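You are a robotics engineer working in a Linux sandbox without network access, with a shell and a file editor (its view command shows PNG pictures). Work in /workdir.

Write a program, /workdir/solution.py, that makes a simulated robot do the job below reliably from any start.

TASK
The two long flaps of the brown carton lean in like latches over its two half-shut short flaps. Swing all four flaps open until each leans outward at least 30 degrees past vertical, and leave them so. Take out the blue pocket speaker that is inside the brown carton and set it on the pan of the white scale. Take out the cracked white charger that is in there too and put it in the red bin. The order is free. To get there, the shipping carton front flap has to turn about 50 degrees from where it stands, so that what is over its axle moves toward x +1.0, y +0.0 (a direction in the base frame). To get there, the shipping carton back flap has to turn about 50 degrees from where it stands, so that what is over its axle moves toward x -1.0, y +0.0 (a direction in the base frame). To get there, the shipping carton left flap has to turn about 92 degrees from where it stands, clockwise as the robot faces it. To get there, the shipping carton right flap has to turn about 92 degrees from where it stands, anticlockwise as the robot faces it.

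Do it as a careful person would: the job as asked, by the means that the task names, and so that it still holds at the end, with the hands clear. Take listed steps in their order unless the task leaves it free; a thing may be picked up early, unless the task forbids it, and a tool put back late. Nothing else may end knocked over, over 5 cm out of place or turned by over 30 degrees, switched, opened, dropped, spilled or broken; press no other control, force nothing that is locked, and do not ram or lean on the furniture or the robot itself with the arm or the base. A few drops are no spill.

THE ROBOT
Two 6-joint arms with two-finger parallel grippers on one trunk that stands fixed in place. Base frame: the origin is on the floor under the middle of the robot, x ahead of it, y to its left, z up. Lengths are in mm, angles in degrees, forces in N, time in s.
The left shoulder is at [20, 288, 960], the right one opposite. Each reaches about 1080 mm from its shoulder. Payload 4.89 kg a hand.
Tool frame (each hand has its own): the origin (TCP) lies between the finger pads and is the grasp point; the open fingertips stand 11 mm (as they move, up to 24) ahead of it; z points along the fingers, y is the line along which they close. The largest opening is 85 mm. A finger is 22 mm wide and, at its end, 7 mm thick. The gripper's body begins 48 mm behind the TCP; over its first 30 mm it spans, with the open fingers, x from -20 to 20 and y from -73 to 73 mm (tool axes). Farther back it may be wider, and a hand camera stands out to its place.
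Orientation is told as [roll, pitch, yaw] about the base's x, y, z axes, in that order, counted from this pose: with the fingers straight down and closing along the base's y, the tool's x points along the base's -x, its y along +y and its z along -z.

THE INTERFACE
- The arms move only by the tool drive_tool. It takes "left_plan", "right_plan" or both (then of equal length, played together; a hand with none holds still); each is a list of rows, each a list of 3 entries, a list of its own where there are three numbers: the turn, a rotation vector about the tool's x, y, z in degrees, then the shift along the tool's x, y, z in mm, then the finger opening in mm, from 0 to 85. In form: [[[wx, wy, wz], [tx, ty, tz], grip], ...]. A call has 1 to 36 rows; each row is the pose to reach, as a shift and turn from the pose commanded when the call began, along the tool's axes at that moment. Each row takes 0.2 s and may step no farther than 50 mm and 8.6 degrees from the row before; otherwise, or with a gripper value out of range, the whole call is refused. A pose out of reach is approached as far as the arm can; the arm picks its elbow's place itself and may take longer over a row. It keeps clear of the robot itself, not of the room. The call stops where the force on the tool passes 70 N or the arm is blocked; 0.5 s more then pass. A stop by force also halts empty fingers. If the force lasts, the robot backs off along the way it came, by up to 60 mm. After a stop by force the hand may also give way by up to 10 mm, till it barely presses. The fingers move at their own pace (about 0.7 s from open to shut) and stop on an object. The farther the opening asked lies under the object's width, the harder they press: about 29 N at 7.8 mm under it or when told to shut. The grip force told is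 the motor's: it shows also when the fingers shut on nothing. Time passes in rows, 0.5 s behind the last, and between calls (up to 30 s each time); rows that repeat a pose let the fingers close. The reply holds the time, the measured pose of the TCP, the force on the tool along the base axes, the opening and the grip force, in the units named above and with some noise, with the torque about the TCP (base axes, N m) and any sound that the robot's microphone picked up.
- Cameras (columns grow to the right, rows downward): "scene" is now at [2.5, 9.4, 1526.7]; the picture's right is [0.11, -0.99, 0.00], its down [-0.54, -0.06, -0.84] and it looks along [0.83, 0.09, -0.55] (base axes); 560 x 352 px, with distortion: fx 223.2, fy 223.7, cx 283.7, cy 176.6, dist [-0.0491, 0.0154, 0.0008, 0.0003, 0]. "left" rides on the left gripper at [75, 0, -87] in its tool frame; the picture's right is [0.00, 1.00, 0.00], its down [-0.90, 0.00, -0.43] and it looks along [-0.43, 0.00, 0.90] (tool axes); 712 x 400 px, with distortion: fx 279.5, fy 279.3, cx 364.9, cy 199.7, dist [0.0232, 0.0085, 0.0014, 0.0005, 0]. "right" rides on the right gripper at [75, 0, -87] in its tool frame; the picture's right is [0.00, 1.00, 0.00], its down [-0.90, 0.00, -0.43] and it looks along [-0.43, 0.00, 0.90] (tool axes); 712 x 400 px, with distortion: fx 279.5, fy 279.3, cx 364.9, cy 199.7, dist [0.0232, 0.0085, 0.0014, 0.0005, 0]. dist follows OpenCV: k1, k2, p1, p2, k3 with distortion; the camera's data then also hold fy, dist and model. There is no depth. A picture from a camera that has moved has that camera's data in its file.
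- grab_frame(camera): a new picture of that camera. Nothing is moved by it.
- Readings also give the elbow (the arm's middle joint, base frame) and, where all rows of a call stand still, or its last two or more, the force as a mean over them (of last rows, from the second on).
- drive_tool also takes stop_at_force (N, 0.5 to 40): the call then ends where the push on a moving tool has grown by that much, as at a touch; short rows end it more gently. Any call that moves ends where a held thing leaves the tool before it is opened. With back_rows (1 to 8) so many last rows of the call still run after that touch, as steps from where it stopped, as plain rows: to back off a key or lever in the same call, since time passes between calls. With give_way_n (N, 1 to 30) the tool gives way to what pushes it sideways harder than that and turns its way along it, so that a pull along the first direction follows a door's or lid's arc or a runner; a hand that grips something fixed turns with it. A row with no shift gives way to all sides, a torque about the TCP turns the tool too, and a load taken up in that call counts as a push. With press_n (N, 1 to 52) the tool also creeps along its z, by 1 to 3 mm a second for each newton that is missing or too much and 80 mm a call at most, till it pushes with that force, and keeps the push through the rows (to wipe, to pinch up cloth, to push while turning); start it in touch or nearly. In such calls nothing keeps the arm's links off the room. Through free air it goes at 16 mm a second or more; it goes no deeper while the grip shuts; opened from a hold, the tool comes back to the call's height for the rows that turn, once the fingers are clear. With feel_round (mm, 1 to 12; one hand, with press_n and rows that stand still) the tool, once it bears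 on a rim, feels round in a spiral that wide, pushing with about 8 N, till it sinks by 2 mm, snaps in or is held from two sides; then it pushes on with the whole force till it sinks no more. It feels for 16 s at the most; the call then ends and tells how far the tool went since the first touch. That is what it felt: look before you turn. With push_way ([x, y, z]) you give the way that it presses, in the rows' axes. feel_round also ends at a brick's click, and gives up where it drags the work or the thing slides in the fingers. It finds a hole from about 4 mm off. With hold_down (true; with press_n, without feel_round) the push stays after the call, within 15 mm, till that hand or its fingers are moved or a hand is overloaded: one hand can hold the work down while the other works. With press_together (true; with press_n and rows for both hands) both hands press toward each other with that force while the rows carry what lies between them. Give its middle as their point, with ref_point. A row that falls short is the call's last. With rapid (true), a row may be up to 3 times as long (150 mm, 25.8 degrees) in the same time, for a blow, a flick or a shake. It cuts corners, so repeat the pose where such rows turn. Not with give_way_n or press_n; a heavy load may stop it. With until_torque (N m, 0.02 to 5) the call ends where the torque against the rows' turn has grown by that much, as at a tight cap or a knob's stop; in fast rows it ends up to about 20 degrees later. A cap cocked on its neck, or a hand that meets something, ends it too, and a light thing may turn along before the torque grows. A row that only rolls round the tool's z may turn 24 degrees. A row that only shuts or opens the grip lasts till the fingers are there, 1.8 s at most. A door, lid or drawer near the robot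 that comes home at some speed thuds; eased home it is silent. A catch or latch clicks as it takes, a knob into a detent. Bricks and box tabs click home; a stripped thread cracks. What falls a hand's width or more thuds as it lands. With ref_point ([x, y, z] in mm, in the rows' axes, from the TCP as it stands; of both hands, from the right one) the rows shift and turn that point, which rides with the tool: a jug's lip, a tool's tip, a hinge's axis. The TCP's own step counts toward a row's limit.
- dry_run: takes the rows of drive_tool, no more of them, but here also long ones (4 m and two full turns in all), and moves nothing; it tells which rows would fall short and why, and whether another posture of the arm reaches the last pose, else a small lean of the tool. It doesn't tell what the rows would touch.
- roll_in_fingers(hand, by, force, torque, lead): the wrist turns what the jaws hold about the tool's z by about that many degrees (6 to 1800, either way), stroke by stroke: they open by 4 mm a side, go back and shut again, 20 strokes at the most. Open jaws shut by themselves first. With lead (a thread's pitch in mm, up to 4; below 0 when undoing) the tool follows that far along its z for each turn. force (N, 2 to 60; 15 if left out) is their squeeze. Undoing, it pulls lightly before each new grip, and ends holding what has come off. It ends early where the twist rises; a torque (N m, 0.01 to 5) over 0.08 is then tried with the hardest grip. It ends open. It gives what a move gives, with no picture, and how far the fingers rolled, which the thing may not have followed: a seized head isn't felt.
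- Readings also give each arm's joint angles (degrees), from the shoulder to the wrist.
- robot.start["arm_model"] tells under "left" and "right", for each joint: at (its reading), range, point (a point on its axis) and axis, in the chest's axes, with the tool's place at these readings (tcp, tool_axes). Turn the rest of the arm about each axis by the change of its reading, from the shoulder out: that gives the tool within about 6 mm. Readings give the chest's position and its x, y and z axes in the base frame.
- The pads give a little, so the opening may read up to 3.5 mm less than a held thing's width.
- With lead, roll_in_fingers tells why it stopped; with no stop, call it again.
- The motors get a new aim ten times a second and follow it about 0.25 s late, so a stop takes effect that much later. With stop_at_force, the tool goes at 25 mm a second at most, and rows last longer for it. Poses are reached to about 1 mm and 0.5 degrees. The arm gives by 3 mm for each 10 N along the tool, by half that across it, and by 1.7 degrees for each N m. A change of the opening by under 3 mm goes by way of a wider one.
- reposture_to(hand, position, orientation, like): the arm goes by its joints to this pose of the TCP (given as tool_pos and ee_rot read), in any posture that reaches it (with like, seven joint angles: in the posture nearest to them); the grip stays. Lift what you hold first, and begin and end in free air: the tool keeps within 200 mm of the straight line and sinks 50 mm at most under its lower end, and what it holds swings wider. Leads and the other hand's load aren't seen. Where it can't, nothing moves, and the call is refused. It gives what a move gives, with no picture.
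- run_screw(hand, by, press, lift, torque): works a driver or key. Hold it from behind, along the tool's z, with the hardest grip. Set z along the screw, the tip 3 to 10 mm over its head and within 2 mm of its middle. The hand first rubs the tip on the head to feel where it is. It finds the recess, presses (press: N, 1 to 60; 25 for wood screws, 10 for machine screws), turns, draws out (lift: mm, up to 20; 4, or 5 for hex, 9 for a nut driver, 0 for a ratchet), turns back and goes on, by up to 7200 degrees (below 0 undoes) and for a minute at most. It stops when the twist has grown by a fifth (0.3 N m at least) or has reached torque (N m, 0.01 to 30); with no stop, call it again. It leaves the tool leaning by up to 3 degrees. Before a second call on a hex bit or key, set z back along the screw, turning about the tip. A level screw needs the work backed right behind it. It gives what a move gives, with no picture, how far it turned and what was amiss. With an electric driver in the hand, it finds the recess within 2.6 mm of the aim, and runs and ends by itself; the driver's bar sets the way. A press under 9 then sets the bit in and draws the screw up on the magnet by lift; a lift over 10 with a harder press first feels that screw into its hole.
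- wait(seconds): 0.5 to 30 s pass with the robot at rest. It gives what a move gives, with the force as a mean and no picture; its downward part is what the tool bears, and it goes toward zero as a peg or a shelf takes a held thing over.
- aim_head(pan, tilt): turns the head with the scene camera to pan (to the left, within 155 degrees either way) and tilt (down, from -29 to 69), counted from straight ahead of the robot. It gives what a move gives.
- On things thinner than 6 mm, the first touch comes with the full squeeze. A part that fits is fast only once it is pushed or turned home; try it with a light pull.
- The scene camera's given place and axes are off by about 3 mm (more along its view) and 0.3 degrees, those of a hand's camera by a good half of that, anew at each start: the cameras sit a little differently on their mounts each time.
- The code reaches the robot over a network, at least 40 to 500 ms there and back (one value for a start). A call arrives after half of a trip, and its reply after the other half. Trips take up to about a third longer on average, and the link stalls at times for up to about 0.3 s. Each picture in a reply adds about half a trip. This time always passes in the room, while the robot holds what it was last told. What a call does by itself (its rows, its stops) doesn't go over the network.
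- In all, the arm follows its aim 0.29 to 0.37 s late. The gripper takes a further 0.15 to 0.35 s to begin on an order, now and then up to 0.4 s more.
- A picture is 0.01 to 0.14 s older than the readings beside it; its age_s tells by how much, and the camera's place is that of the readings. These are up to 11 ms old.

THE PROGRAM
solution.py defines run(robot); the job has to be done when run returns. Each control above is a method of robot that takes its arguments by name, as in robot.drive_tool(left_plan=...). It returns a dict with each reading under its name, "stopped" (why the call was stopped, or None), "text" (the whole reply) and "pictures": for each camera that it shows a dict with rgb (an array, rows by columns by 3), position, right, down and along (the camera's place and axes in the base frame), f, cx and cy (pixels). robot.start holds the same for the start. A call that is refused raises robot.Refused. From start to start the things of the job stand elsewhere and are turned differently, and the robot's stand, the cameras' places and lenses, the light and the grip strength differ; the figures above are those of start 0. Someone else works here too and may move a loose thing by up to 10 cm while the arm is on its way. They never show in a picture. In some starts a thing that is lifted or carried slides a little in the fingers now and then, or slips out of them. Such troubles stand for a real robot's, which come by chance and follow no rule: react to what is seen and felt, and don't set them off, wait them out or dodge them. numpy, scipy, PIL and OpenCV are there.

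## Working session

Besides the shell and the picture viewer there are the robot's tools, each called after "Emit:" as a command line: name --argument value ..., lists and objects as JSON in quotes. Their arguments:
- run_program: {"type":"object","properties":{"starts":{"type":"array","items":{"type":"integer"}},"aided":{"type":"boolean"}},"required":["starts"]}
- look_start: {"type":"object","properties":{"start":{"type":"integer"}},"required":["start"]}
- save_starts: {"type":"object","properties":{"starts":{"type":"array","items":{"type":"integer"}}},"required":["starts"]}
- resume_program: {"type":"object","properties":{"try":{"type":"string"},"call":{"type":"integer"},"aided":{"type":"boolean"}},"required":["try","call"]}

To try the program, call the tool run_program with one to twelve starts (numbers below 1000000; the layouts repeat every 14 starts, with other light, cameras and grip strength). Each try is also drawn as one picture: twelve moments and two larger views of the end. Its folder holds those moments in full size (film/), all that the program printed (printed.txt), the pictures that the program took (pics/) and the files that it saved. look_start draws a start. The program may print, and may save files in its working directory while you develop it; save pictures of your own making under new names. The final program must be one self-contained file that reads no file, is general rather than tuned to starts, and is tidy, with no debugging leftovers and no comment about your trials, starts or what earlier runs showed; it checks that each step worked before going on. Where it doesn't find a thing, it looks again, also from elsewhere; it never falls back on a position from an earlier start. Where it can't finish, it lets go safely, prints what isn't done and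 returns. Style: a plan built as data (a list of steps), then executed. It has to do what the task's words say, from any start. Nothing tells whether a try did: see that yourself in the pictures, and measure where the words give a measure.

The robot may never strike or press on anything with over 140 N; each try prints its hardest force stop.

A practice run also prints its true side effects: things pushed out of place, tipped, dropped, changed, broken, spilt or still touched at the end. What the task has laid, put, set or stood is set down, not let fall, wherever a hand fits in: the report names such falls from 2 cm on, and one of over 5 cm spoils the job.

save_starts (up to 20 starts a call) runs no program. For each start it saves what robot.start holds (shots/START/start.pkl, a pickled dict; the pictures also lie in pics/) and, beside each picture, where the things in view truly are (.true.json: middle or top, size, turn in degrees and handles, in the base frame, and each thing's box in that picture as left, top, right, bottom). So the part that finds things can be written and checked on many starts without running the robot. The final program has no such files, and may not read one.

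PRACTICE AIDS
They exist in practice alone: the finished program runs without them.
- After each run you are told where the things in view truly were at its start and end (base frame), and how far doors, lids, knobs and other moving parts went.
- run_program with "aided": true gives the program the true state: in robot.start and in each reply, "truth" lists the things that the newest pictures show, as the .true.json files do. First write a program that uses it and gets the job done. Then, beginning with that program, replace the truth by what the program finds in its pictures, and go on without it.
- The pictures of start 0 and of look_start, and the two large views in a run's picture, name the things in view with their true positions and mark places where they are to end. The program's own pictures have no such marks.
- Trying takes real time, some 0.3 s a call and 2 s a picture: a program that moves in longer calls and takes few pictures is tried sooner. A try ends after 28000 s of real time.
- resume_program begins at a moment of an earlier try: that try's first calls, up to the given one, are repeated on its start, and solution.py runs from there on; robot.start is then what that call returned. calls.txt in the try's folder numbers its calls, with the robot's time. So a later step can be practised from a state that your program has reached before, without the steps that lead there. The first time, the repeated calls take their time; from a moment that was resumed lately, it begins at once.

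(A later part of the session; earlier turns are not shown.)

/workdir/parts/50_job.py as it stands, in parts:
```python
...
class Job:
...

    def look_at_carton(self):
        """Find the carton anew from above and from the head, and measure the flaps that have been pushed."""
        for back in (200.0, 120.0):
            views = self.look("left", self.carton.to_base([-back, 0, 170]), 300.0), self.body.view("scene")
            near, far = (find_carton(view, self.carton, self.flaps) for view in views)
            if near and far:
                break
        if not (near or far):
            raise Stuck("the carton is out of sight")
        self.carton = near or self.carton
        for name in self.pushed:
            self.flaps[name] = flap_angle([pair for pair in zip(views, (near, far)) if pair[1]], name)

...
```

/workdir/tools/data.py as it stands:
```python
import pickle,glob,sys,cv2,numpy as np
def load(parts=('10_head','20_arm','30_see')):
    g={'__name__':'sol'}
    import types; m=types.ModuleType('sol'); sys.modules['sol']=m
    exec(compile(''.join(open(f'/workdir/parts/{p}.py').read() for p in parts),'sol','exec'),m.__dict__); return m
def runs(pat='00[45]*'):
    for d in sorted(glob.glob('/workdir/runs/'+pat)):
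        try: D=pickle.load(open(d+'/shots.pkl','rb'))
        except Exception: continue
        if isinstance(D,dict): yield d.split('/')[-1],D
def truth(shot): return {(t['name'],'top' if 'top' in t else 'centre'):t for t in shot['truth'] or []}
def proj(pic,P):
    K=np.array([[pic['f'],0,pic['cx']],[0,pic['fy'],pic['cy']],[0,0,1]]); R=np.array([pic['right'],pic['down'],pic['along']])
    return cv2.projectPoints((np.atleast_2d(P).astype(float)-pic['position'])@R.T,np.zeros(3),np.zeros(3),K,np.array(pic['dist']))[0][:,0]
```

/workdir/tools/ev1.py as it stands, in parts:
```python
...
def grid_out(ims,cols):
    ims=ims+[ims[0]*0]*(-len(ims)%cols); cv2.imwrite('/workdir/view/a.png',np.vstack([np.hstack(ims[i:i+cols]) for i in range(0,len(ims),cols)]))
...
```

Emit:
run_program --starts '[1,5,6,7,9,10]' --aided true

```text
start 1: the program ran to its end; ended at 416 s after 133 calls; force stops 0; side effects: none; picture: runs/006_start1/film.png
truly, at the start (base frame, mm): shipping carton front flap middle [910.0, 299.0, 1091.0], turned to -3.1 degrees (shut -90.0, open 60.0); shipping carton back flap middle [690.0, 299.0, 1091.0], turned to -3.1 degrees (shut -90.0, open 60.0); shipping carton left flap middle [800.0, 186.0, 1070.0], turned to -45.3 degrees (shut -90.0, open 60.0); shipping carton right flap middle [800.0, 412.0, 1070.0], turned to -45.3 degrees (shut -90.0, open 60.0); pocket speaker middle [800.0, 239.0, 889.0], turned 0.0 degrees; parcel scale pan top [814.0, -51.0, 878.0], turned -90.0 degrees
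truly, at the end (base frame, mm): shipping carton front flap middle [960.0, 299.0, 1065.0], turned to 57.5 degrees (shut -90.0, open 60.0); shipping carton back flap middle [640.0, 299.0, 1066.0], turned to 56.9 degrees (shut -90.0, open 60.0); shipping carton left flap middle [800.0, 99.0, 1061.0], turned to 56.8 degrees (shut -90.0, open 60.0); shipping carton right flap middle [800.0, 500.0, 1061.0], turned to 57.4 degrees (shut -90.0, open 60.0); pocket speaker middle [813.0, -49.0, 901.0], turned 90.0 degrees; cracked wall charger middle [673.0, -385.0, 877.0], turned -57.0 degrees; reject bin top [692.0, -374.0, 864.0], turned 34.0 degrees
truly, parts that move: shipping carton front flap turns from -90 (shut) to 60 (open) degrees: -3.1 at the start, -3.1 to 57.5 on the way, 57.5 at the end; shipping carton back flap turns from -90 (shut) to 60 (open) degrees: -3.1 at the start, -3.1 to 56.9 on the way, 56.9 at the end; shipping carton left flap turns from -90 (shut) to 60 (open) degrees: -45.3 at the start, -45.7 to 56.8 on the way, 56.8 at the end; shipping carton right flap turns from -90 (shut) to 60 (open) degrees: -45.3 at the start, -45.5 to 57.4 on the way, 57.4 at the end; parcel scale tare button slides from 0 (shut) to 2 (open) mm: -0 at the start, -0 to -0 on the way, -0 at the end; rechargeable fan vanes turns from 0 (shut) to 180 (open) degrees: 0 at the start, 0 to 0 on the way, 0 at the end; rechargeable fan speed dial turns from 0 (shut) to 120 (open) degrees: 0 at the start, 0 to 0 on the way, 0 at the end
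(819 301 860 yaw 1 h170) s=0.62
== flap_angle (back) 21.00 
== flap_angle (front) 61.00 
== flap_angle (right) 53.00 
== flap_angle (left) 63.00 
>> push_flap (back)
  127 397.7 move/travel/push_flap left [746.7, 299.8, 1197.6] [0.0, -0.1, 0.6] F [0.0, 0.2, 0.1] g 0.0  
  128 401.1 feel/push_flap/open_flaps left [745.0, 296.8, 1138.2] [0.0, -0.1, 0.6] F [-0.6, -0.3, 0.2] g 0.0  
  129 407.8 push_flap/open_flaps/carry_out left [628.5, 296.9, 1112.5] [0.1, 0.4, 0.6] F [0.8, -0.5, 0.5] g 0.0  
  130 409.1 move/push_flap/open_flaps left [638.7, 297.4, 1148.1] [0.1, 0.4, 0.6] F [-0.3, 0.1, -0.5] g 0.0  
Not done: leave all four flaps open (it did not work out).
>> give_up ()
>> recover ()
  131 410.6 move/rise/recover left [638.5, 297.6, 1184.2] [0.1, 0.4, 0.6] F [-0.4, 0.0, 0.3] g 0.0  
  132 414.0 move/travel/park left [430.0, 420.1, 1299.8] [-0.1, 0.1, 0.1] F [0.5, -0.4, 0.1] g 0.0  
  133 415.9 move/travel/park right [429.3, -419.9, 1299.9] [-0.1, 0.1, 0.1] F [-0.2, 0.3, 0.4] g 84.7  
cpu 40.0

start 5: the program ran to its end; ended at 438 s after 144 calls; force stops 0; side effects: none; picture: runs/006_start5/film.png
truly, at the start (base frame, mm): shipping carton front flap middle [860.0, 297.0, 1091.0], turned to -3.1 degrees (shut -90.0, open 60.0); shipping carton back flap middle [640.0, 297.0, 1091.0], turned to -3.1 degrees (shut -90.0, open 60.0); shipping carton left flap middle [750.0, 184.0, 1070.0], turned to -45.3 degrees (shut -90.0, open 60.0); shipping carton right flap middle [750.0, 410.0, 1070.0], turned to -45.3 degrees (shut -90.0, open 60.0); parcel scale pan top [764.0, -53.0, 878.0], turned -90.0 degrees
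truly, at the end (base frame, mm): shipping carton front flap middle [911.0, 297.0, 1065.0], turned to 58.2 degrees (shut -90.0, open 60.0); shipping carton back flap middle [590.0, 297.0, 1066.0], turned to 56.3 degrees (shut -90.0, open 60.0); shipping carton left flap middle [750.0, 96.0, 1060.0], turned to 58.4 degrees (shut -90.0, open 60.0); shipping carton right flap middle [750.0, 497.0, 1062.0], turned to 56.6 degrees (shut -90.0, open 60.0); pocket speaker middle [763.0, -54.0, 901.0], turned 89.0 degrees; cracked wall charger middle [667.0, -367.0, 877.0], turned 74.0 degrees; reject bin top [668.0, -366.0, 864.0], turned 164.0 degrees
truly, parts that move: shipping carton front flap turns from -90 (shut) to 60 (open) degrees: -3.1 at the start, -3.1 to 58.2 on the way, 58.2 at the end; shipping carton back flap turns from -90 (shut) to 60 (open) degrees: -3.1 at the start, -3.1 to 56.3 on the way, 56.3 at the end; shipping carton left flap turns from -90 (shut) to 60 (open) degrees: -45.3 at the start, -45.7 to 58.4 on the way, 58.4 at the end; shipping carton right flap turns from -90 (shut) to 60 (open) degrees: -45.3 at the start, -45.5 to 56.6 on the way, 56.6 at the end; parcel scale tare button slides from 0 (shut) to 2 (open) mm: -0 at the start, -0 to -0 on the way, -0 at the end; rechargeable fan vanes turns from 0 (shut) to 180 (open) degrees: 0 at the start, 0 to 0 on the way, 0 at the end; rechargeable fan speed dial turns from 0 (shut) to 120 (open) degrees: 0 at the start, 0 to 0 on the way, 0 at the end; gum remover bottle trigger turns from 0 (shut) to 20 (open) degrees: -0 at the start, -0 to -0 on the way, -0 at the end
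0 yaw 1 h170) s=0.61
== flap_angle (right) 59.00 
== flap_angle (back) 21.00 
== flap_angle (left) 61.00 
== flap_angle (front) 61.00 
>> push_flap (back)
  138 420.3 move/travel/push_flap left [691.2, 299.7, 1196.6] [0.3, -0.1, -0.3] F [-0.2, 0.7, 0.2] g 0.2  
  139 423.7 feel/push_flap/open_flaps left [692.9, 298.6, 1139.8] [-0.2, 0.0, -0.3] F [-0.5, -0.4, 0.3] g 0.2  
  140 430.4 push_flap/open_flaps/carry_out left [574.5, 302.3, 1111.3] [-0.2, 0.0, -0.3] F [1.0, -0.4, -0.1] g 0.2  
  141 431.8 move/push_flap/open_flaps left [583.9, 301.2, 1148.5] [-0.2, 0.0, -0.3] F [-0.3, 0.8, -0.6] g 0.2  
Not done: leave all four flaps open (it did not work out).
>> give_up ()
>> recover ()
  142 433.2 move/rise/recover left [582.4, 301.1, 1184.1] [-0.2, 0.0, -0.3] F [0.4, -0.2, -0.2] g 0.2  
  143 436.3 move/travel/park left [433.0, 419.8, 1299.5] [0.2, 0.2, -0.4] F [-1.1, -0.2, 1.5] g 0.2  
  144 438.3 move/travel/park right [430.4, -421.0, 1299.1] [0.0, 0.0, 0.4] F [0.1, 1.1, -0.3] g 85.3  
cpu 46.1

start 6: the program ran to its end; ended at 511 s after 157 calls; force stops 0; side effects: none; picture: runs/006_start6/film.png
truly, at the start (base frame, mm): shipping carton front flap middle [860.0, 216.0, 1091.0], turned to -3.1 degrees (shut -90.0, open 60.0); shipping carton back flap middle [640.0, 216.0, 1091.0], turned to -3.1 degrees (shut -90.0, open 60.0); shipping carton left flap middle [750.0, 103.0, 1070.0], turned to -45.3 degrees (shut -90.0, open 60.0); shipping carton right flap middle [750.0, 329.0, 1070.0], turned to -45.3 degrees (shut -90.0, open 60.0); pocket speaker middle [750.0, 156.0, 889.0], turned 0.0 degrees; parcel scale pan top [764.0, -134.0, 878.0], turned -90.0 degrees; reject bin top [671.0, -388.0, 864.0], turned 74.0 degrees
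truly, at the end (base frame, mm): shipping carton front flap middle [928.0, 222.0, 1068.0], turned to 54.4 degrees (shut -90.0, open 60.0); shipping carton back flap middle [609.0, 241.0, 1063.0], turned to 60.0 degrees (shut -90.0, open 60.0); shipping carton left flap middle [758.0, 30.0, 1059.0], turned to 60.0 degrees (shut -90.0, open 60.0); shipping carton right flap middle [782.0, 433.0, 1059.0], turned to 60.0 degrees (shut -90.0, open 60.0); pocket speaker middle [763.0, -135.0, 901.0], turned 75.0 degrees; cracked wall charger middle [671.0, -387.0, 877.0], turned 164.0 degrees; reject bin top [671.0, -388.0, 864.0], turned 74.0 degrees; lid middle [756.0, 576.0, 1070.0], turned 0.0 degrees
truly, parts that move: shipping carton front flap turns from -90 (shut) to 60 (open) degrees: -3.1 at the start, -3.1 to 58 on the way, 54.4 at the end; shipping carton back flap turns from -90 (shut) to 60 (open) degrees: -3.1 at the start, -3.1 to 60 on the way, 60 at the end; shipping carton left flap turns from -90 (shut) to 60 (open) degrees: -45.3 at the start, -45.7 to 60 on the way, 60 at the end; shipping carton right flap turns from -90 (shut) to 60 (open) degrees: -45.3 at the start, -45.5 to 60 on the way, 60 at the end; parcel scale tare button slides from 0 (shut) to 2 (open) mm: -0 at the start, -0 to -0 on the way, -0 at the end; rechargeable fan vanes turns from 0 (shut) to 180 (open) degrees: 0 at the start, 0 to 0 on the way, 0 at the end; rechargeable fan speed dial turns from 0 (shut) to 120 (open) degrees: 0 at the start, 0 to 0 on the way, 0 at the end
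 yaw -1 h170) s=0.62
== flap_angle (front) 59.00 
== flap_angle (right) 61.00 
== flap_angle (left) 67.00 
== flap_angle (back) 17.00 
>> push_flap (back)
  151 492.5 move/travel/push_flap left [710.8, 228.6, 1198.2] [-0.2, -0.3, -2.1] F [0.3, 0.1, 0.6] g 0.1  
  152 496.1 feel/push_flap/open_flaps left [712.5, 228.9, 1140.0] [-0.2, 0.3, -2.6] F [0.6, -0.2, 0.4] g 0.1  
  153 502.9 push_flap/open_flaps/carry_out left [595.8, 234.7, 1110.9] [0.3, -0.3, -2.6] F [-1.5, 0.4, 0.2] g 0.1  
  154 504.3 move/push_flap/open_flaps left [603.8, 233.4, 1145.5] [0.3, -0.3, -2.6] F [-0.3, -0.3, 0.5] g 0.1  
Not done: leave all four flaps open (it did not work out).
>> give_up ()
>> recover ()
  155 505.7 move/rise/recover left [605.0, 235.6, 1184.5] [0.3, -0.3, -2.6] F [-0.2, 0.7, -0.1] g 0.1  
  156 509.1 move/travel/park left [428.4, 420.1, 1301.0] [-0.3, 0.3, 0.0] F [0.1, 0.1, -0.3] g 0.1  
  157 511.1 move/travel/park right [430.6, -418.2, 1300.7] [0.0, -0.1, 0.1] F [-0.1, -0.2, -0.5] g 85.2  
cpu 50.9

start 7: the program ran to its end; ended at 449 s after 129 calls; force stops 0; side effects: none; picture: runs/006_start7/film.png
truly, at the start (base frame, mm): shipping carton front flap middle [910.0, 340.0, 1091.0], turned to -3.1 degrees (shut -90.0, open 60.0); shipping carton back flap middle [690.0, 340.0, 1091.0], turned to -3.1 degrees (shut -90.0, open 60.0); shipping carton left flap middle [800.0, 227.0, 1070.0], turned to -45.3 degrees (shut -90.0, open 60.0); shipping carton right flap middle [800.0, 453.0, 1070.0], turned to -45.3 degrees (shut -90.0, open 60.0); parcel scale pan top [814.0, -10.0, 878.0], turned -90.0 degrees; reject bin top [745.0, -267.0, 864.0], turned -138.0 degrees
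truly, at the end (base frame, mm): shipping carton front flap middle [959.0, 345.0, 1063.0], turned to 60.0 degrees (shut -90.0, open 60.0); shipping carton back flap middle [636.0, 350.0, 1064.0], turned to 58.8 degrees (shut -90.0, open 60.0); shipping carton left flap middle [794.0, 146.0, 1059.0], turned to 60.0 degrees (shut -90.0, open 60.0); shipping carton right flap middle [800.0, 550.0, 1059.0], turned to 60.0 degrees (shut -90.0, open 60.0); pocket speaker middle [788.0, -27.0, 901.0], turned -179.0 degrees; cracked wall charger middle [752.0, -248.0, 877.0], turned 86.0 degrees; reject bin top [745.0, -267.0, 864.0], turned -138.0 degrees
truly, parts that move: shipping carton front flap turns from -90 (shut) to 60 (open) degrees: -3.1 at the start, -3.1 to 60 on the way, 60 at the end; shipping carton back flap turns from -90 (shut) to 60 (open) degrees: -3.1 at the start, -3.1 to 58.8 on the way, 58.8 at the end; shipping carton left flap turns from -90 (shut) to 60 (open) degrees: -45.3 at the start, -45.7 to 60 on the way, 60 at the end; shipping carton right flap turns from -90 (shut) to 60 (open) degrees: -45.3 at the start, -45.5 to 60 on the way, 60 at the end; parcel scale tare button slides from 0 (shut) to 2 (open) mm: -0 at the start, -0 to -0 on the way, -0 at the end; rechargeable fan vanes turns from 0 (shut) to 180 (open) degrees: 0 at the start, 0 to 0 on the way, 0 at the end; rechargeable fan speed dial turns from 0 (shut) to 120 (open) degrees: 0 at the start, 0 to 0 on the way, 0 at the end
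sh_flap left [739.6, 348.1, 1197.5] [0.0, -0.1, -1.0] F [-0.4, 0.0, 0.0] g 0.0  
  122 429.2 feel/push_flap/open_flaps left [737.8, 347.8, 1138.7] [0.0, -0.1, -1.0] F [-0.1, -0.3, -0.9] g 0.0  
  123 436.1 push_flap/open_flaps/carry_out left [620.1, 350.5, 1112.2] [0.0, 0.4, -1.0] F [-0.4, -0.4, 0.2] g 0.0  
  124 437.6 move/push_flap/open_flaps left [629.5, 350.2, 1146.9] [0.0, 0.4, -1.0] F [-0.4, 0.7, -0.6] g 0.0  
  125 440.7 move/travel/point_at left [598.0, 349.0, 1330.1] [0.1, -0.2, 0.0] F [-0.8, 0.8, -0.4] g 85.1  
  shot 34 call 126 left
  shot 35 call 127 scene
== find_carton () B(801 348 860 yaw -1 h170) s=0.38
== find_carton () B(803 349 860 yaw 1 h170) s=0.60
== flap_angle (left) 61.00 
== flap_angle (right) 61.00 
== flap_angle (front) 63.00 
== flap_angle (back) 63.00 
  128 446.5 move/travel/park left [429.2, 420.6, 1301.9] [0.1, -0.2, 0.0] F [0.4, 0.2, 0.8] g 85.1  
  129 448.6 move/travel/park right [429.4, -419.6, 1300.2] [0.0, -0.4, 0.3] F [0.2, 0.1, -0.5] g 85.3  
cpu 47.4

start 9: the program ran to its end; ended at 604 s after 174 calls; force stops 0; side effects: none; picture: runs/006_start9/film.png
truly, at the start (base frame, mm): shipping carton front flap middle [942.0, 250.0, 1091.0], turned to -3.1 degrees (shut -90.0, open 60.0); shipping carton back flap middle [722.0, 250.0, 1091.0], turned to -3.1 degrees (shut -90.0, open 60.0); shipping carton left flap middle [832.0, 137.0, 1070.0], turned to -45.3 degrees (shut -90.0, open 60.0); shipping carton right flap middle [832.0, 363.0, 1070.0], turned to -45.3 degrees (shut -90.0, open 60.0); parcel scale pan top [846.0, -100.0, 878.0], turned -90.0 degrees
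truly, at the end (base frame, mm): shipping carton front flap middle [984.0, 238.0, 1063.0], turned to 60.0 degrees (shut -90.0, open 60.0); shipping carton back flap middle [661.0, 222.0, 1063.0], turned to 59.7 degrees (shut -90.0, open 60.0); shipping carton left flap middle [832.0, 28.0, 1059.0], turned to 60.0 degrees (shut -90.0, open 60.0); shipping carton right flap middle [813.0, 432.0, 1059.0], turned to 60.0 degrees (shut -90.0, open 60.0); pocket speaker middle [847.0, -102.0, 901.0], turned 121.0 degrees; cracked wall charger middle [670.0, -383.0, 877.0], turned 83.0 degrees; reject bin top [672.0, -384.0, 864.0], turned -6.0 degrees
truly, parts that move: shipping carton front flap turns from -90 (shut) to 60 (open) degrees: -3.1 at the start, -3.1 to 60 on the way, 60 at the end; shipping carton back flap turns from -90 (shut) to 60 (open) degrees: -3.1 at the start, -3.1 to 59.7 on the way, 59.7 at the end; shipping carton left flap turns from -90 (shut) to 60 (open) degrees: -45.3 at the start, -45.7 to 60 on the way, 60 at the end; shipping carton right flap turns from -90 (shut) to 60 (open) degrees: -45.3 at the start, -45.5 to 60 on the way, 60 at the end; parcel scale tare button slides from 0 (shut) to 2 (open) mm: -0 at the start, -0 to -0 on the way, -0 at the end; rechargeable fan vanes turns from 0 (shut) to 180 (open) degrees: 0 at the start, 0 to 0 on the way, 0 at the end; rechargeable fan speed dial turns from 0 (shut) to 120 (open) degrees: 0 at the start, 0 to 0 on the way, 0 at the end
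ravel/push_flap left [761.9, 223.1, 1195.4] [0.0, 0.1, 3.1] F [-0.4, 0.1, -0.4] g 0.2  
  167 583.3 feel/push_flap/open_flaps left [764.9, 223.4, 1139.9] [0.0, 0.1, 3.2] F [0.3, 0.0, -0.1] g 0.2  
  168 590.2 push_flap/open_flaps/carry_out left [646.9, 216.6, 1111.4] [0.0, 0.1, 3.2] F [-0.4, 0.2, 0.5] g 0.2  
  169 591.9 move/push_flap/open_flaps left [658.5, 217.9, 1146.7] [0.0, 0.1, 3.2] F [-0.5, 0.9, -0.2] g 0.2  
  170 595.1 move/travel/point_at left [623.3, 214.5, 1328.4] [0.0, 0.1, 0.1] F [0.8, -0.2, -0.6] g 85.1  
  shot 46 call 171 left
  shot 47 call 172 scene
== find_carton () B(819 226 860 yaw 3 h170) s=0.32
== find_carton () B(848 241 860 yaw 4 h170) s=0.63
== flap_angle (left) 67.00 
== flap_angle (right) 57.00 
== flap_angle (back) 57.00 
== flap_angle (front) 61.00 
  173 601.5 move/travel/park left [429.5, 422.7, 1301.0] [0.2, -0.1, 0.0] F [-0.8, -0.8, -0.3] g 85.1  
  174 603.7 move/travel/park right [430.4, -421.1, 1300.4] [0.1, 0.1, 0.0] F [-0.6, 0.5, 0.9] g 84.9  
cpu 60.4

start 10: the program ran to its end; ended at 483 s after 155 calls; force stops 0; side effects: none; picture: runs/006_start10/film.png
truly, at the start (base frame, mm): shipping carton front flap middle [889.0, 250.0, 1091.0], turned to -3.1 degrees (shut -90.0, open 60.0); shipping carton back flap middle [669.0, 250.0, 1091.0], turned to -3.1 degrees (shut -90.0, open 60.0); shipping carton left flap middle [779.0, 137.0, 1070.0], turned to -45.3 degrees (shut -90.0, open 60.0); shipping carton right flap middle [779.0, 363.0, 1070.0], turned to -45.3 degrees (shut -90.0, open 60.0); pocket speaker middle [779.0, 190.0, 889.0], turned 0.0 degrees; parcel scale pan top [793.0, -100.0, 878.0], turned -90.0 degrees
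truly, at the end (base frame, mm): shipping carton front flap middle [953.0, 249.0, 1064.0], turned to 59.3 degrees (shut -90.0, open 60.0); shipping carton back flap middle [631.0, 257.0, 1065.0], turned to 58.1 degrees (shut -90.0, open 60.0); shipping carton left flap middle [787.0, 52.0, 1059.0], turned to 59.7 degrees (shut -90.0, open 60.0); shipping carton right flap middle [797.0, 455.0, 1059.0], turned to 60.0 degrees (shut -90.0, open 60.0); pocket speaker middle [794.0, -99.0, 901.0], turned 90.0 degrees; cracked wall charger middle [751.0, -405.0, 877.0], turned 85.0 degrees
truly, parts that move: shipping carton front flap turns from -90 (shut) to 60 (open) degrees: -3.1 at the start, -3.1 to 59.3 on the way, 59.3 at the end; shipping carton back flap turns from -90 (shut) to 60 (open) degrees: -3.1 at the start, -3.1 to 58.1 on the way, 58.1 at the end; shipping carton left flap turns from -90 (shut) to 60 (open) degrees: -45.3 at the start, -45.7 to 60 on the way, 59.7 at the end; shipping carton right flap turns from -90 (shut) to 60 (open) degrees: -45.3 at the start, -45.5 to 60 on the way, 60 at the end; parcel scale tare button slides from 0 (shut) to 2 (open) mm: -0 at the start, -0 to -0 on the way, -0 at the end; rechargeable fan vanes turns from 0 (shut) to 180 (open) degrees: 0 at the start, 0 to 0 on the way, 0 at the end; rechargeable fan speed dial turns from 0 (shut) to 120 (open) degrees: 0 at the start, 0 to 0 on the way, 0 at the end; gum remover bottle trigger turns from 0 (shut) to 20 (open) degrees: -0 at the start, -0 to -0 on the way, -0 at the end
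 860 yaw -1 h170) s=0.64
== flap_angle (left) 65.00 
== flap_angle (right) 59.00 
== flap_angle (front) 63.00 
== flap_angle (back) 21.00 
>> push_flap (back)
  149 464.8 move/travel/push_flap left [732.9, 253.4, 1197.6] [0.1, 0.0, -1.0] F [-0.2, 0.1, 0.0] g 0.1  
  150 468.2 feel/push_flap/open_flaps left [732.8, 253.0, 1138.8] [0.1, 0.0, -1.5] F [0.1, -0.8, 0.2] g 0.1  
  151 475.0 push_flap/open_flaps/carry_out left [614.8, 255.4, 1111.3] [-0.4, 0.1, -1.0] F [0.4, -1.2, -0.7] g 0.1  
  152 476.4 move/push_flap/open_flaps left [624.3, 255.4, 1146.5] [-0.4, 0.1, -1.0] F [0.3, 1.0, -0.6] g 0.1  
Not done: leave all four flaps open (it did not work out).
>> give_up ()
>> recover ()
  153 477.8 move/rise/recover left [624.6, 254.6, 1185.8] [-0.4, 0.0, -1.0] F [-0.4, 0.5, -0.4] g 0.1  
  154 481.2 move/travel/park left [430.2, 420.1, 1299.7] [0.1, -0.3, -0.1] F [0.0, -0.2, 0.0] g 0.1  
  155 483.2 move/travel/park right [430.3, -420.1, 1300.1] [0.1, 0.1, 0.2] F [-0.1, 0.1, 0.7] g 85.1  
cpu 51.9
```

```bash
cd /workdir && cut -c1-230 runs/006_start9/printed.txt | grep -v '^  shot' | head -110
```

```text
  1 2.5 move/travel/park left [427.6, 422.0, 1299.1] [0.0, 0.0, 0.0] F [0.0, 0.8, -0.5] g 85.3  
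  2 6.5 move/travel/park right [431.1, -417.5, 1301.6] [0.0, 0.0, 0.0] F [0.9, -0.6, -0.8] g 85.0  
  3 7.9 survey/carry_out/run right [431.1, -417.4, 1301.7] [0.0, 0.0, 0.0] F [-0.4, 0.1, -0.3] g 85.0  
== find_carton () B(843 253 860 yaw -1 h170) s=0.58
== find_scale () B(834 -102 860 yaw -1 h18) s=0.78
== find_bin () B(676 -388 860 yaw 82 h125) s=0.89
  5 12.9 survey/carry_out/run right [431.1, -417.4, 1301.7] [0.0, 0.0, 0.0] F [0.6, -0.2, 0.8] g 85.0  
  6 17.1 move/travel/point_at right [740.0, -251.1, 1256.5] [0.6, -1.9, -0.2] F [-0.6, 0.4, 0.5] g 85.0  
== find_scale () B(828 -102 860 yaw 0 h18) s=0.71
== find_bin () B(672 -383 860 yaw 83 h125) s=0.50
  8 22.3 move/travel/park right [428.7, -421.6, 1302.3] [0.0, -0.1, 0.0] F [-0.7, -0.6, -0.4] g 85.0  
  9 25.9 move/travel/point_at left [647.6, 253.6, 1329.6] [0.0, 0.0, 0.0] F [0.1, -0.5, -0.5] g 85.3  
== find_carton () B(834 247 860 yaw 1 h170) s=0.50
== find_carton () B(845 258 860 yaw -3 h170) s=0.59
>> push_flap (back)
  12 31.9 move/travel/push_flap left [773.9, 247.1, 1201.0] [0.0, 0.0, 0.5] F [-0.1, -0.6, 1.2] g 0.0  
  13 35.8 feel/push_flap/open_flaps left [768.7, 247.0, 1137.0] [0.0, 0.0, 0.5] F [0.7, -0.2, -0.2] g 0.0  
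  14 42.7 push_flap/open_flaps/carry_out left [654.9, 244.6, 1110.0] [0.0, 0.0, 1.0] F [0.6, -0.2, -0.7] g 0.0  
  15 44.3 move/push_flap/open_flaps left [664.8, 244.4, 1146.0] [0.0, 0.0, 1.0] F [0.1, 0.2, 0.8] g 0.0  
>> push_flap (front)
  16 47.9 move/travel/push_flap left [883.4, 244.2, 1194.2] [-0.1, -34.8, 0.8] F [0.0, 0.3, 0.1] g 0.0  
  17 51.7 feel/push_flap/open_flaps left [885.0, 249.5, 1134.0] [-0.1, -35.2, 0.5] F [0.1, -0.8, 0.2] g 0.0  
  18 58.6 push_flap/open_flaps/carry_out left [1001.6, 248.9, 1101.7] [-0.1, -35.2, 0.4] F [-0.5, -0.1, -0.1] g 0.0  
  19 60.2 move/push_flap/open_flaps left [991.7, 249.8, 1135.3] [-0.1, -35.2, 0.5] F [-0.7, -0.3, 0.4] g 0.0  
  20 64.8 move/travel/point_at left [632.4, 243.2, 1330.6] [0.3, 0.2, 0.1] F [0.2, -0.6, -0.4] g 85.1  
== find_carton () B(832 246 860 yaw 1 h170) s=0.42
== find_carton () B(853 253 860 yaw 2 h170) s=0.63
== flap_angle (back) 19.00 
== flap_angle (front) 61.00 
>> push_flap (back)
  23 71.4 move/travel/push_flap left [771.8, 243.4, 1201.2] [-0.1, -0.1, 1.0] F [0.2, -0.3, -0.3] g 0.2  
  24 75.2 feel/push_flap/open_flaps left [770.9, 246.4, 1137.4] [-0.1, -0.1, 1.0] F [0.3, -1.3, 0.5] g 0.2  
  25 82.2 push_flap/open_flaps/carry_out left [653.5, 242.5, 1111.3] [-0.1, -0.1, 1.0] F [0.1, 0.0, 0.0] g 0.2  
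  26 83.8 move/push_flap/open_flaps left [664.3, 242.6, 1146.9] [0.0, 0.3, 1.0] F [-0.1, -0.6, -0.1] g 0.2  
  27 87.0 move/travel/point_at left [630.8, 243.1, 1328.6] [-0.1, -0.2, 0.0] F [0.2, -0.8, 0.8] g 85.2  
== find_carton () B(833 246 860 yaw 1 h170) s=0.49
== find_carton () B(854 253 860 yaw 2 h170) s=0.61
== flap_angle (back) 21.00 
== flap_angle (front) 61.00 
>> push_flap (back)
  30 93.7 move/travel/push_flap left [769.8, 243.9, 1195.4] [0.4, 0.0, 0.5] F [0.2, 0.0, -0.2] g 0.3  
  31 97.3 feel/push_flap/open_flaps left [774.4, 246.8, 1141.1] [-0.1, 0.1, 0.5] F [-0.7, -0.3, 0.2] g 0.3  
  32 104.3 push_flap/open_flaps/carry_out left [655.4, 244.9, 1112.4] [-0.1, 0.0, 0.5] F [-0.3, 0.4, 0.2] g 0.3  
  33 105.9 move/push_flap/open_flaps left [665.5, 244.4, 1146.5] [0.0, 0.1, 0.5] F [0.2, 0.5, -0.6] g 0.3  
  34 109.1 move/travel/point_at left [630.0, 241.9, 1328.0] [-0.1, -0.1, 0.5] F [0.5, -0.4, -0.4] g 85.0  
== find_carton () B(835 246 860 yaw 1 h170) s=0.49
== find_carton () B(854 254 860 yaw 2 h170) s=0.61
== flap_angle (back) 23.00 
== flap_angle (front) 61.00 
>> push_flap (back)
  37 115.9 move/travel/push_flap left [774.9, 246.6, 1200.6] [-0.1, -0.1, 0.2] F [0.1, -0.1, -0.3] g 0.0  
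  38 119.7 feel/push_flap/open_flaps left [774.6, 245.0, 1138.6] [-0.1, -0.1, 0.7] F [-1.1, 0.0, -0.1] g 0.0  
  39 126.7 push_flap/open_flaps/carry_out left [655.0, 243.1, 1110.5] [0.3, 0.1, 0.7] F [0.1, 0.8, -0.2] g 0.0  
  40 128.2 move/push_flap/open_flaps left [665.2, 243.6, 1145.7] [0.3, 0.2, 0.7] F [0.2, 0.3, 0.1] g 0.0  
Not done: open the long flaps (it did not work out).
>> give_up ()
>> recover ()
  41 129.8 move/rise/recover left [666.5, 243.2, 1185.8] [0.3, 0.2, 0.7] F [-0.5, -0.9, 0.2] g 0.0  
  42 133.6 move/travel/point_at left [634.8, 244.2, 1328.0] [-0.1, 0.1, 0.2] F [-0.3, -0.1, 0.0] g 85.2  
== find_carton () B(834 246 860 yaw 1 h170) s=0.48
== find_carton () B(854 253 860 yaw 2 h170) s=0.61
== flap_angle (back) 21.00 
== flap_angle (front) 61.00 
>> push_flap (right)
  45 142.3 move/travel/push_flap left [835.8, 284.1, 1145.2] [0.0, 0.1, -89.7] F [0.1, 0.0, 0.0] g 0.0  
  46 146.2 feel/push_flap/open_flaps left [832.6, 284.8, 1083.4] [-0.1, 0.1, -89.2] F [0.0, 0.8, -0.1] g 0.0  
  47 155.8 push_flap/open_flaps/carry_out left [832.6, 463.7, 1105.4] [0.2, 0.0, -89.5] F [0.7, -0.3, -0.1] g 0.0  
  48 157.4 move/push_flap/open_flaps left [833.1, 453.5, 1139.7] [0.2, 0.0, -89.5] F [0.4, 0.0, 0.3] g 0.0  
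>> push_flap (left)
  49 161.4 move/travel/push_flap left [824.1, 206.8, 1146.0] [19.9, 0.0, -89.4] F [-0.2, 0.0, -0.2] g 0.0  
  50 165.3 feel/push_flap/open_flaps left [828.8, 210.0, 1081.4] [19.9, 0.0, -89.4] F [-0.2, 0.0, -0.4] g 0.0  
  51 175.0 push_flap/open_flaps/carry_out left [829.0, 29.5, 1106.0] [20.4, 0.0, -89.4] F [-0.4, 1.1, 0.0] g 0.0  
  52 176.6 move/push_flap/open_flaps left [828.4, 37.8, 1142.9] [20.4, 0.0, -89.4] F [0.1, 0.4, -0.4] g 0.0  
  53 182.6 move/travel/point_at left [634.5, 245.2, 1331.4] [-0.2, 0.2, 0.1] F [-0.1, 0.8, -0.1] g 85.2  
== find_carton () B(835 246 860 yaw 0 h170) s=0.43
== find_carton () B(851 259 860 yaw -1 h170) s=0.63
== flap_angle (left) 65.00 
== flap_angle (right) 57.00 
== flap_angle (back) 21.00 
== flap_angle (front) 61.00 
  56 190.6 move/travel/point_at left [811.4, 252.8, 1186.5] [3.8, -0.7, -89.7] F [-0.2, -0.4, 0.0] g 85.2  
== find_by_outline (speaker) B(830 191 866 yaw -90 h46) s=0.66
== find_by_marks () B(832 310 866 yaw 89 h26) s=0.87
== has_arrived (charger bin) False 
>> drag (charger left)
  58 203.3 move/travel/approach left [763.0, 310.3, 1184.9] [-5.7, 19.4, 28.6] F [0.4, 0.6, 0.1] g 66.6  
  59 205.9 move/approach/drag left [831.0, 314.2, 1022.2] [-5.4, 19.0, 29.1] F [0.4, 0.3, 0.9] g 66.6  
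== find_by_marks () B(831 307 866 yaw 89 h26) s=0.88
== lies_as_planned (charger left) True 
  61 209.0 drag/bring/carry_out left [831.1, 314.2, 1022.4] [-5.5, 19.0, 29.1] F [-0.5, -0.5, -0.5] g 0.0  
  62 214.7 feel/drag/bring left [829.8, 312.2, 918.3] [-5.1, 19.4, 29.2] F [-0.1, -0.4, 0.2] g 0.0 stopped in row 24 (left hand): the force on the tool changed by as much as was asked; the commanded pose now lies on the row's line
  63 217.9 drag/bring/carry_out left [804.5, 297.5, 918.2] [-5.1, 19.2, 29.2] F [1.2, 2.0, 6.9] g 0.0  
  64 221.3 move/drag/bring left [764.0, 299.8, 1180.6] [-5.2, 19.4, 29.2] F [0.6, -0.8, 0.7] g 0.0  
  65 228.1 move/travel/point_at left [811.6, 311.1, 1197.3] [3.0, -0.4, -89.8] F [0.4, -0.4, -0.5] g 84.5  
== find_by_outline (speaker) B(830 191 866 yaw 88 h46) s=0.67
== find_by_marks () B(807 296 866 yaw 88 h26) s=0.85
== has_arrived (charger bin) False 
>> pick_up (charger H(left 15 0) R([810, 300, 898, -13, -15, 88]) True)
  67 242.5 move/travel/approach left [769.8, 300.3, 1184.2] [12.5, 14.8, 89.4] F [0.6, 0.3, 0.6] g 65.8  
  68 244.2 move/travel/approach left [770.0, 299.5, 1185.3] [11.9, 14.8, 89.8] F [0.4, -0.9, 0.2] g 65.8  
  69 247.0 move/approach/pick_up left [809.6, 299.2, 1011.4] [12.4, 14.9, 89.4] F [-0.5, 0.2, 0.5] g 65.8  
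== find_by_marks () B(808 292 866 yaw 89 h26) s=0.87
== lies_as_planned (charger left) True 
  71 253.4 feel/pick_up/bring left [808.0, 299.0, 896.3] [12.4, 14.9, 89.4] F [-0.1, -0.6, -1.5] g 65.8  
== find_by_marks () B(808 291 866 yaw 89 h26) s=0.83
== lies_as_planned (charger left) True 
  73 256.9 pick_up/bring/carry_out left [808.0, 299.0, 896.5] [12.4, 14.9, 89.4] F [0.1, 0.5, -0.4] g 49.8  
  74 260.6 move/pick_up/bring left [771.9, 301.0, 1184.2] [12.5, 15.2, 90.0] F [0.5, 0.7, -0.8] g 49.8  
>> set_down (bin charger H(left 15 0) True)
  75 270.0 move/travel/set_down left [735.2, -6.3, 1183.3] [6.6, 1.6, -87.9] F [0.2, 0.3, 0.0] g 49.8  
```

```bash
cd /workdir/tools && python - <<'E'
from ev1 import *
ims=[]
for name,D in runs('006*'):
    S=D['shots']; idx=[i for i,s in enumerate(S) if 'look_at_carton' in s['by'] and s['cam']=='left']
    for i in (idx[0],idx[1],idx[-1]):
        im=cv2.resize(S[i]['pic']['rgb'][...,::-1],(534,300)); cv2.putText(im,f'{name} {i}',(3,14),0,.5,(0,255,255)); ims.append(im)
grid_out(ims,3)
E
```

```text
(no output)
```

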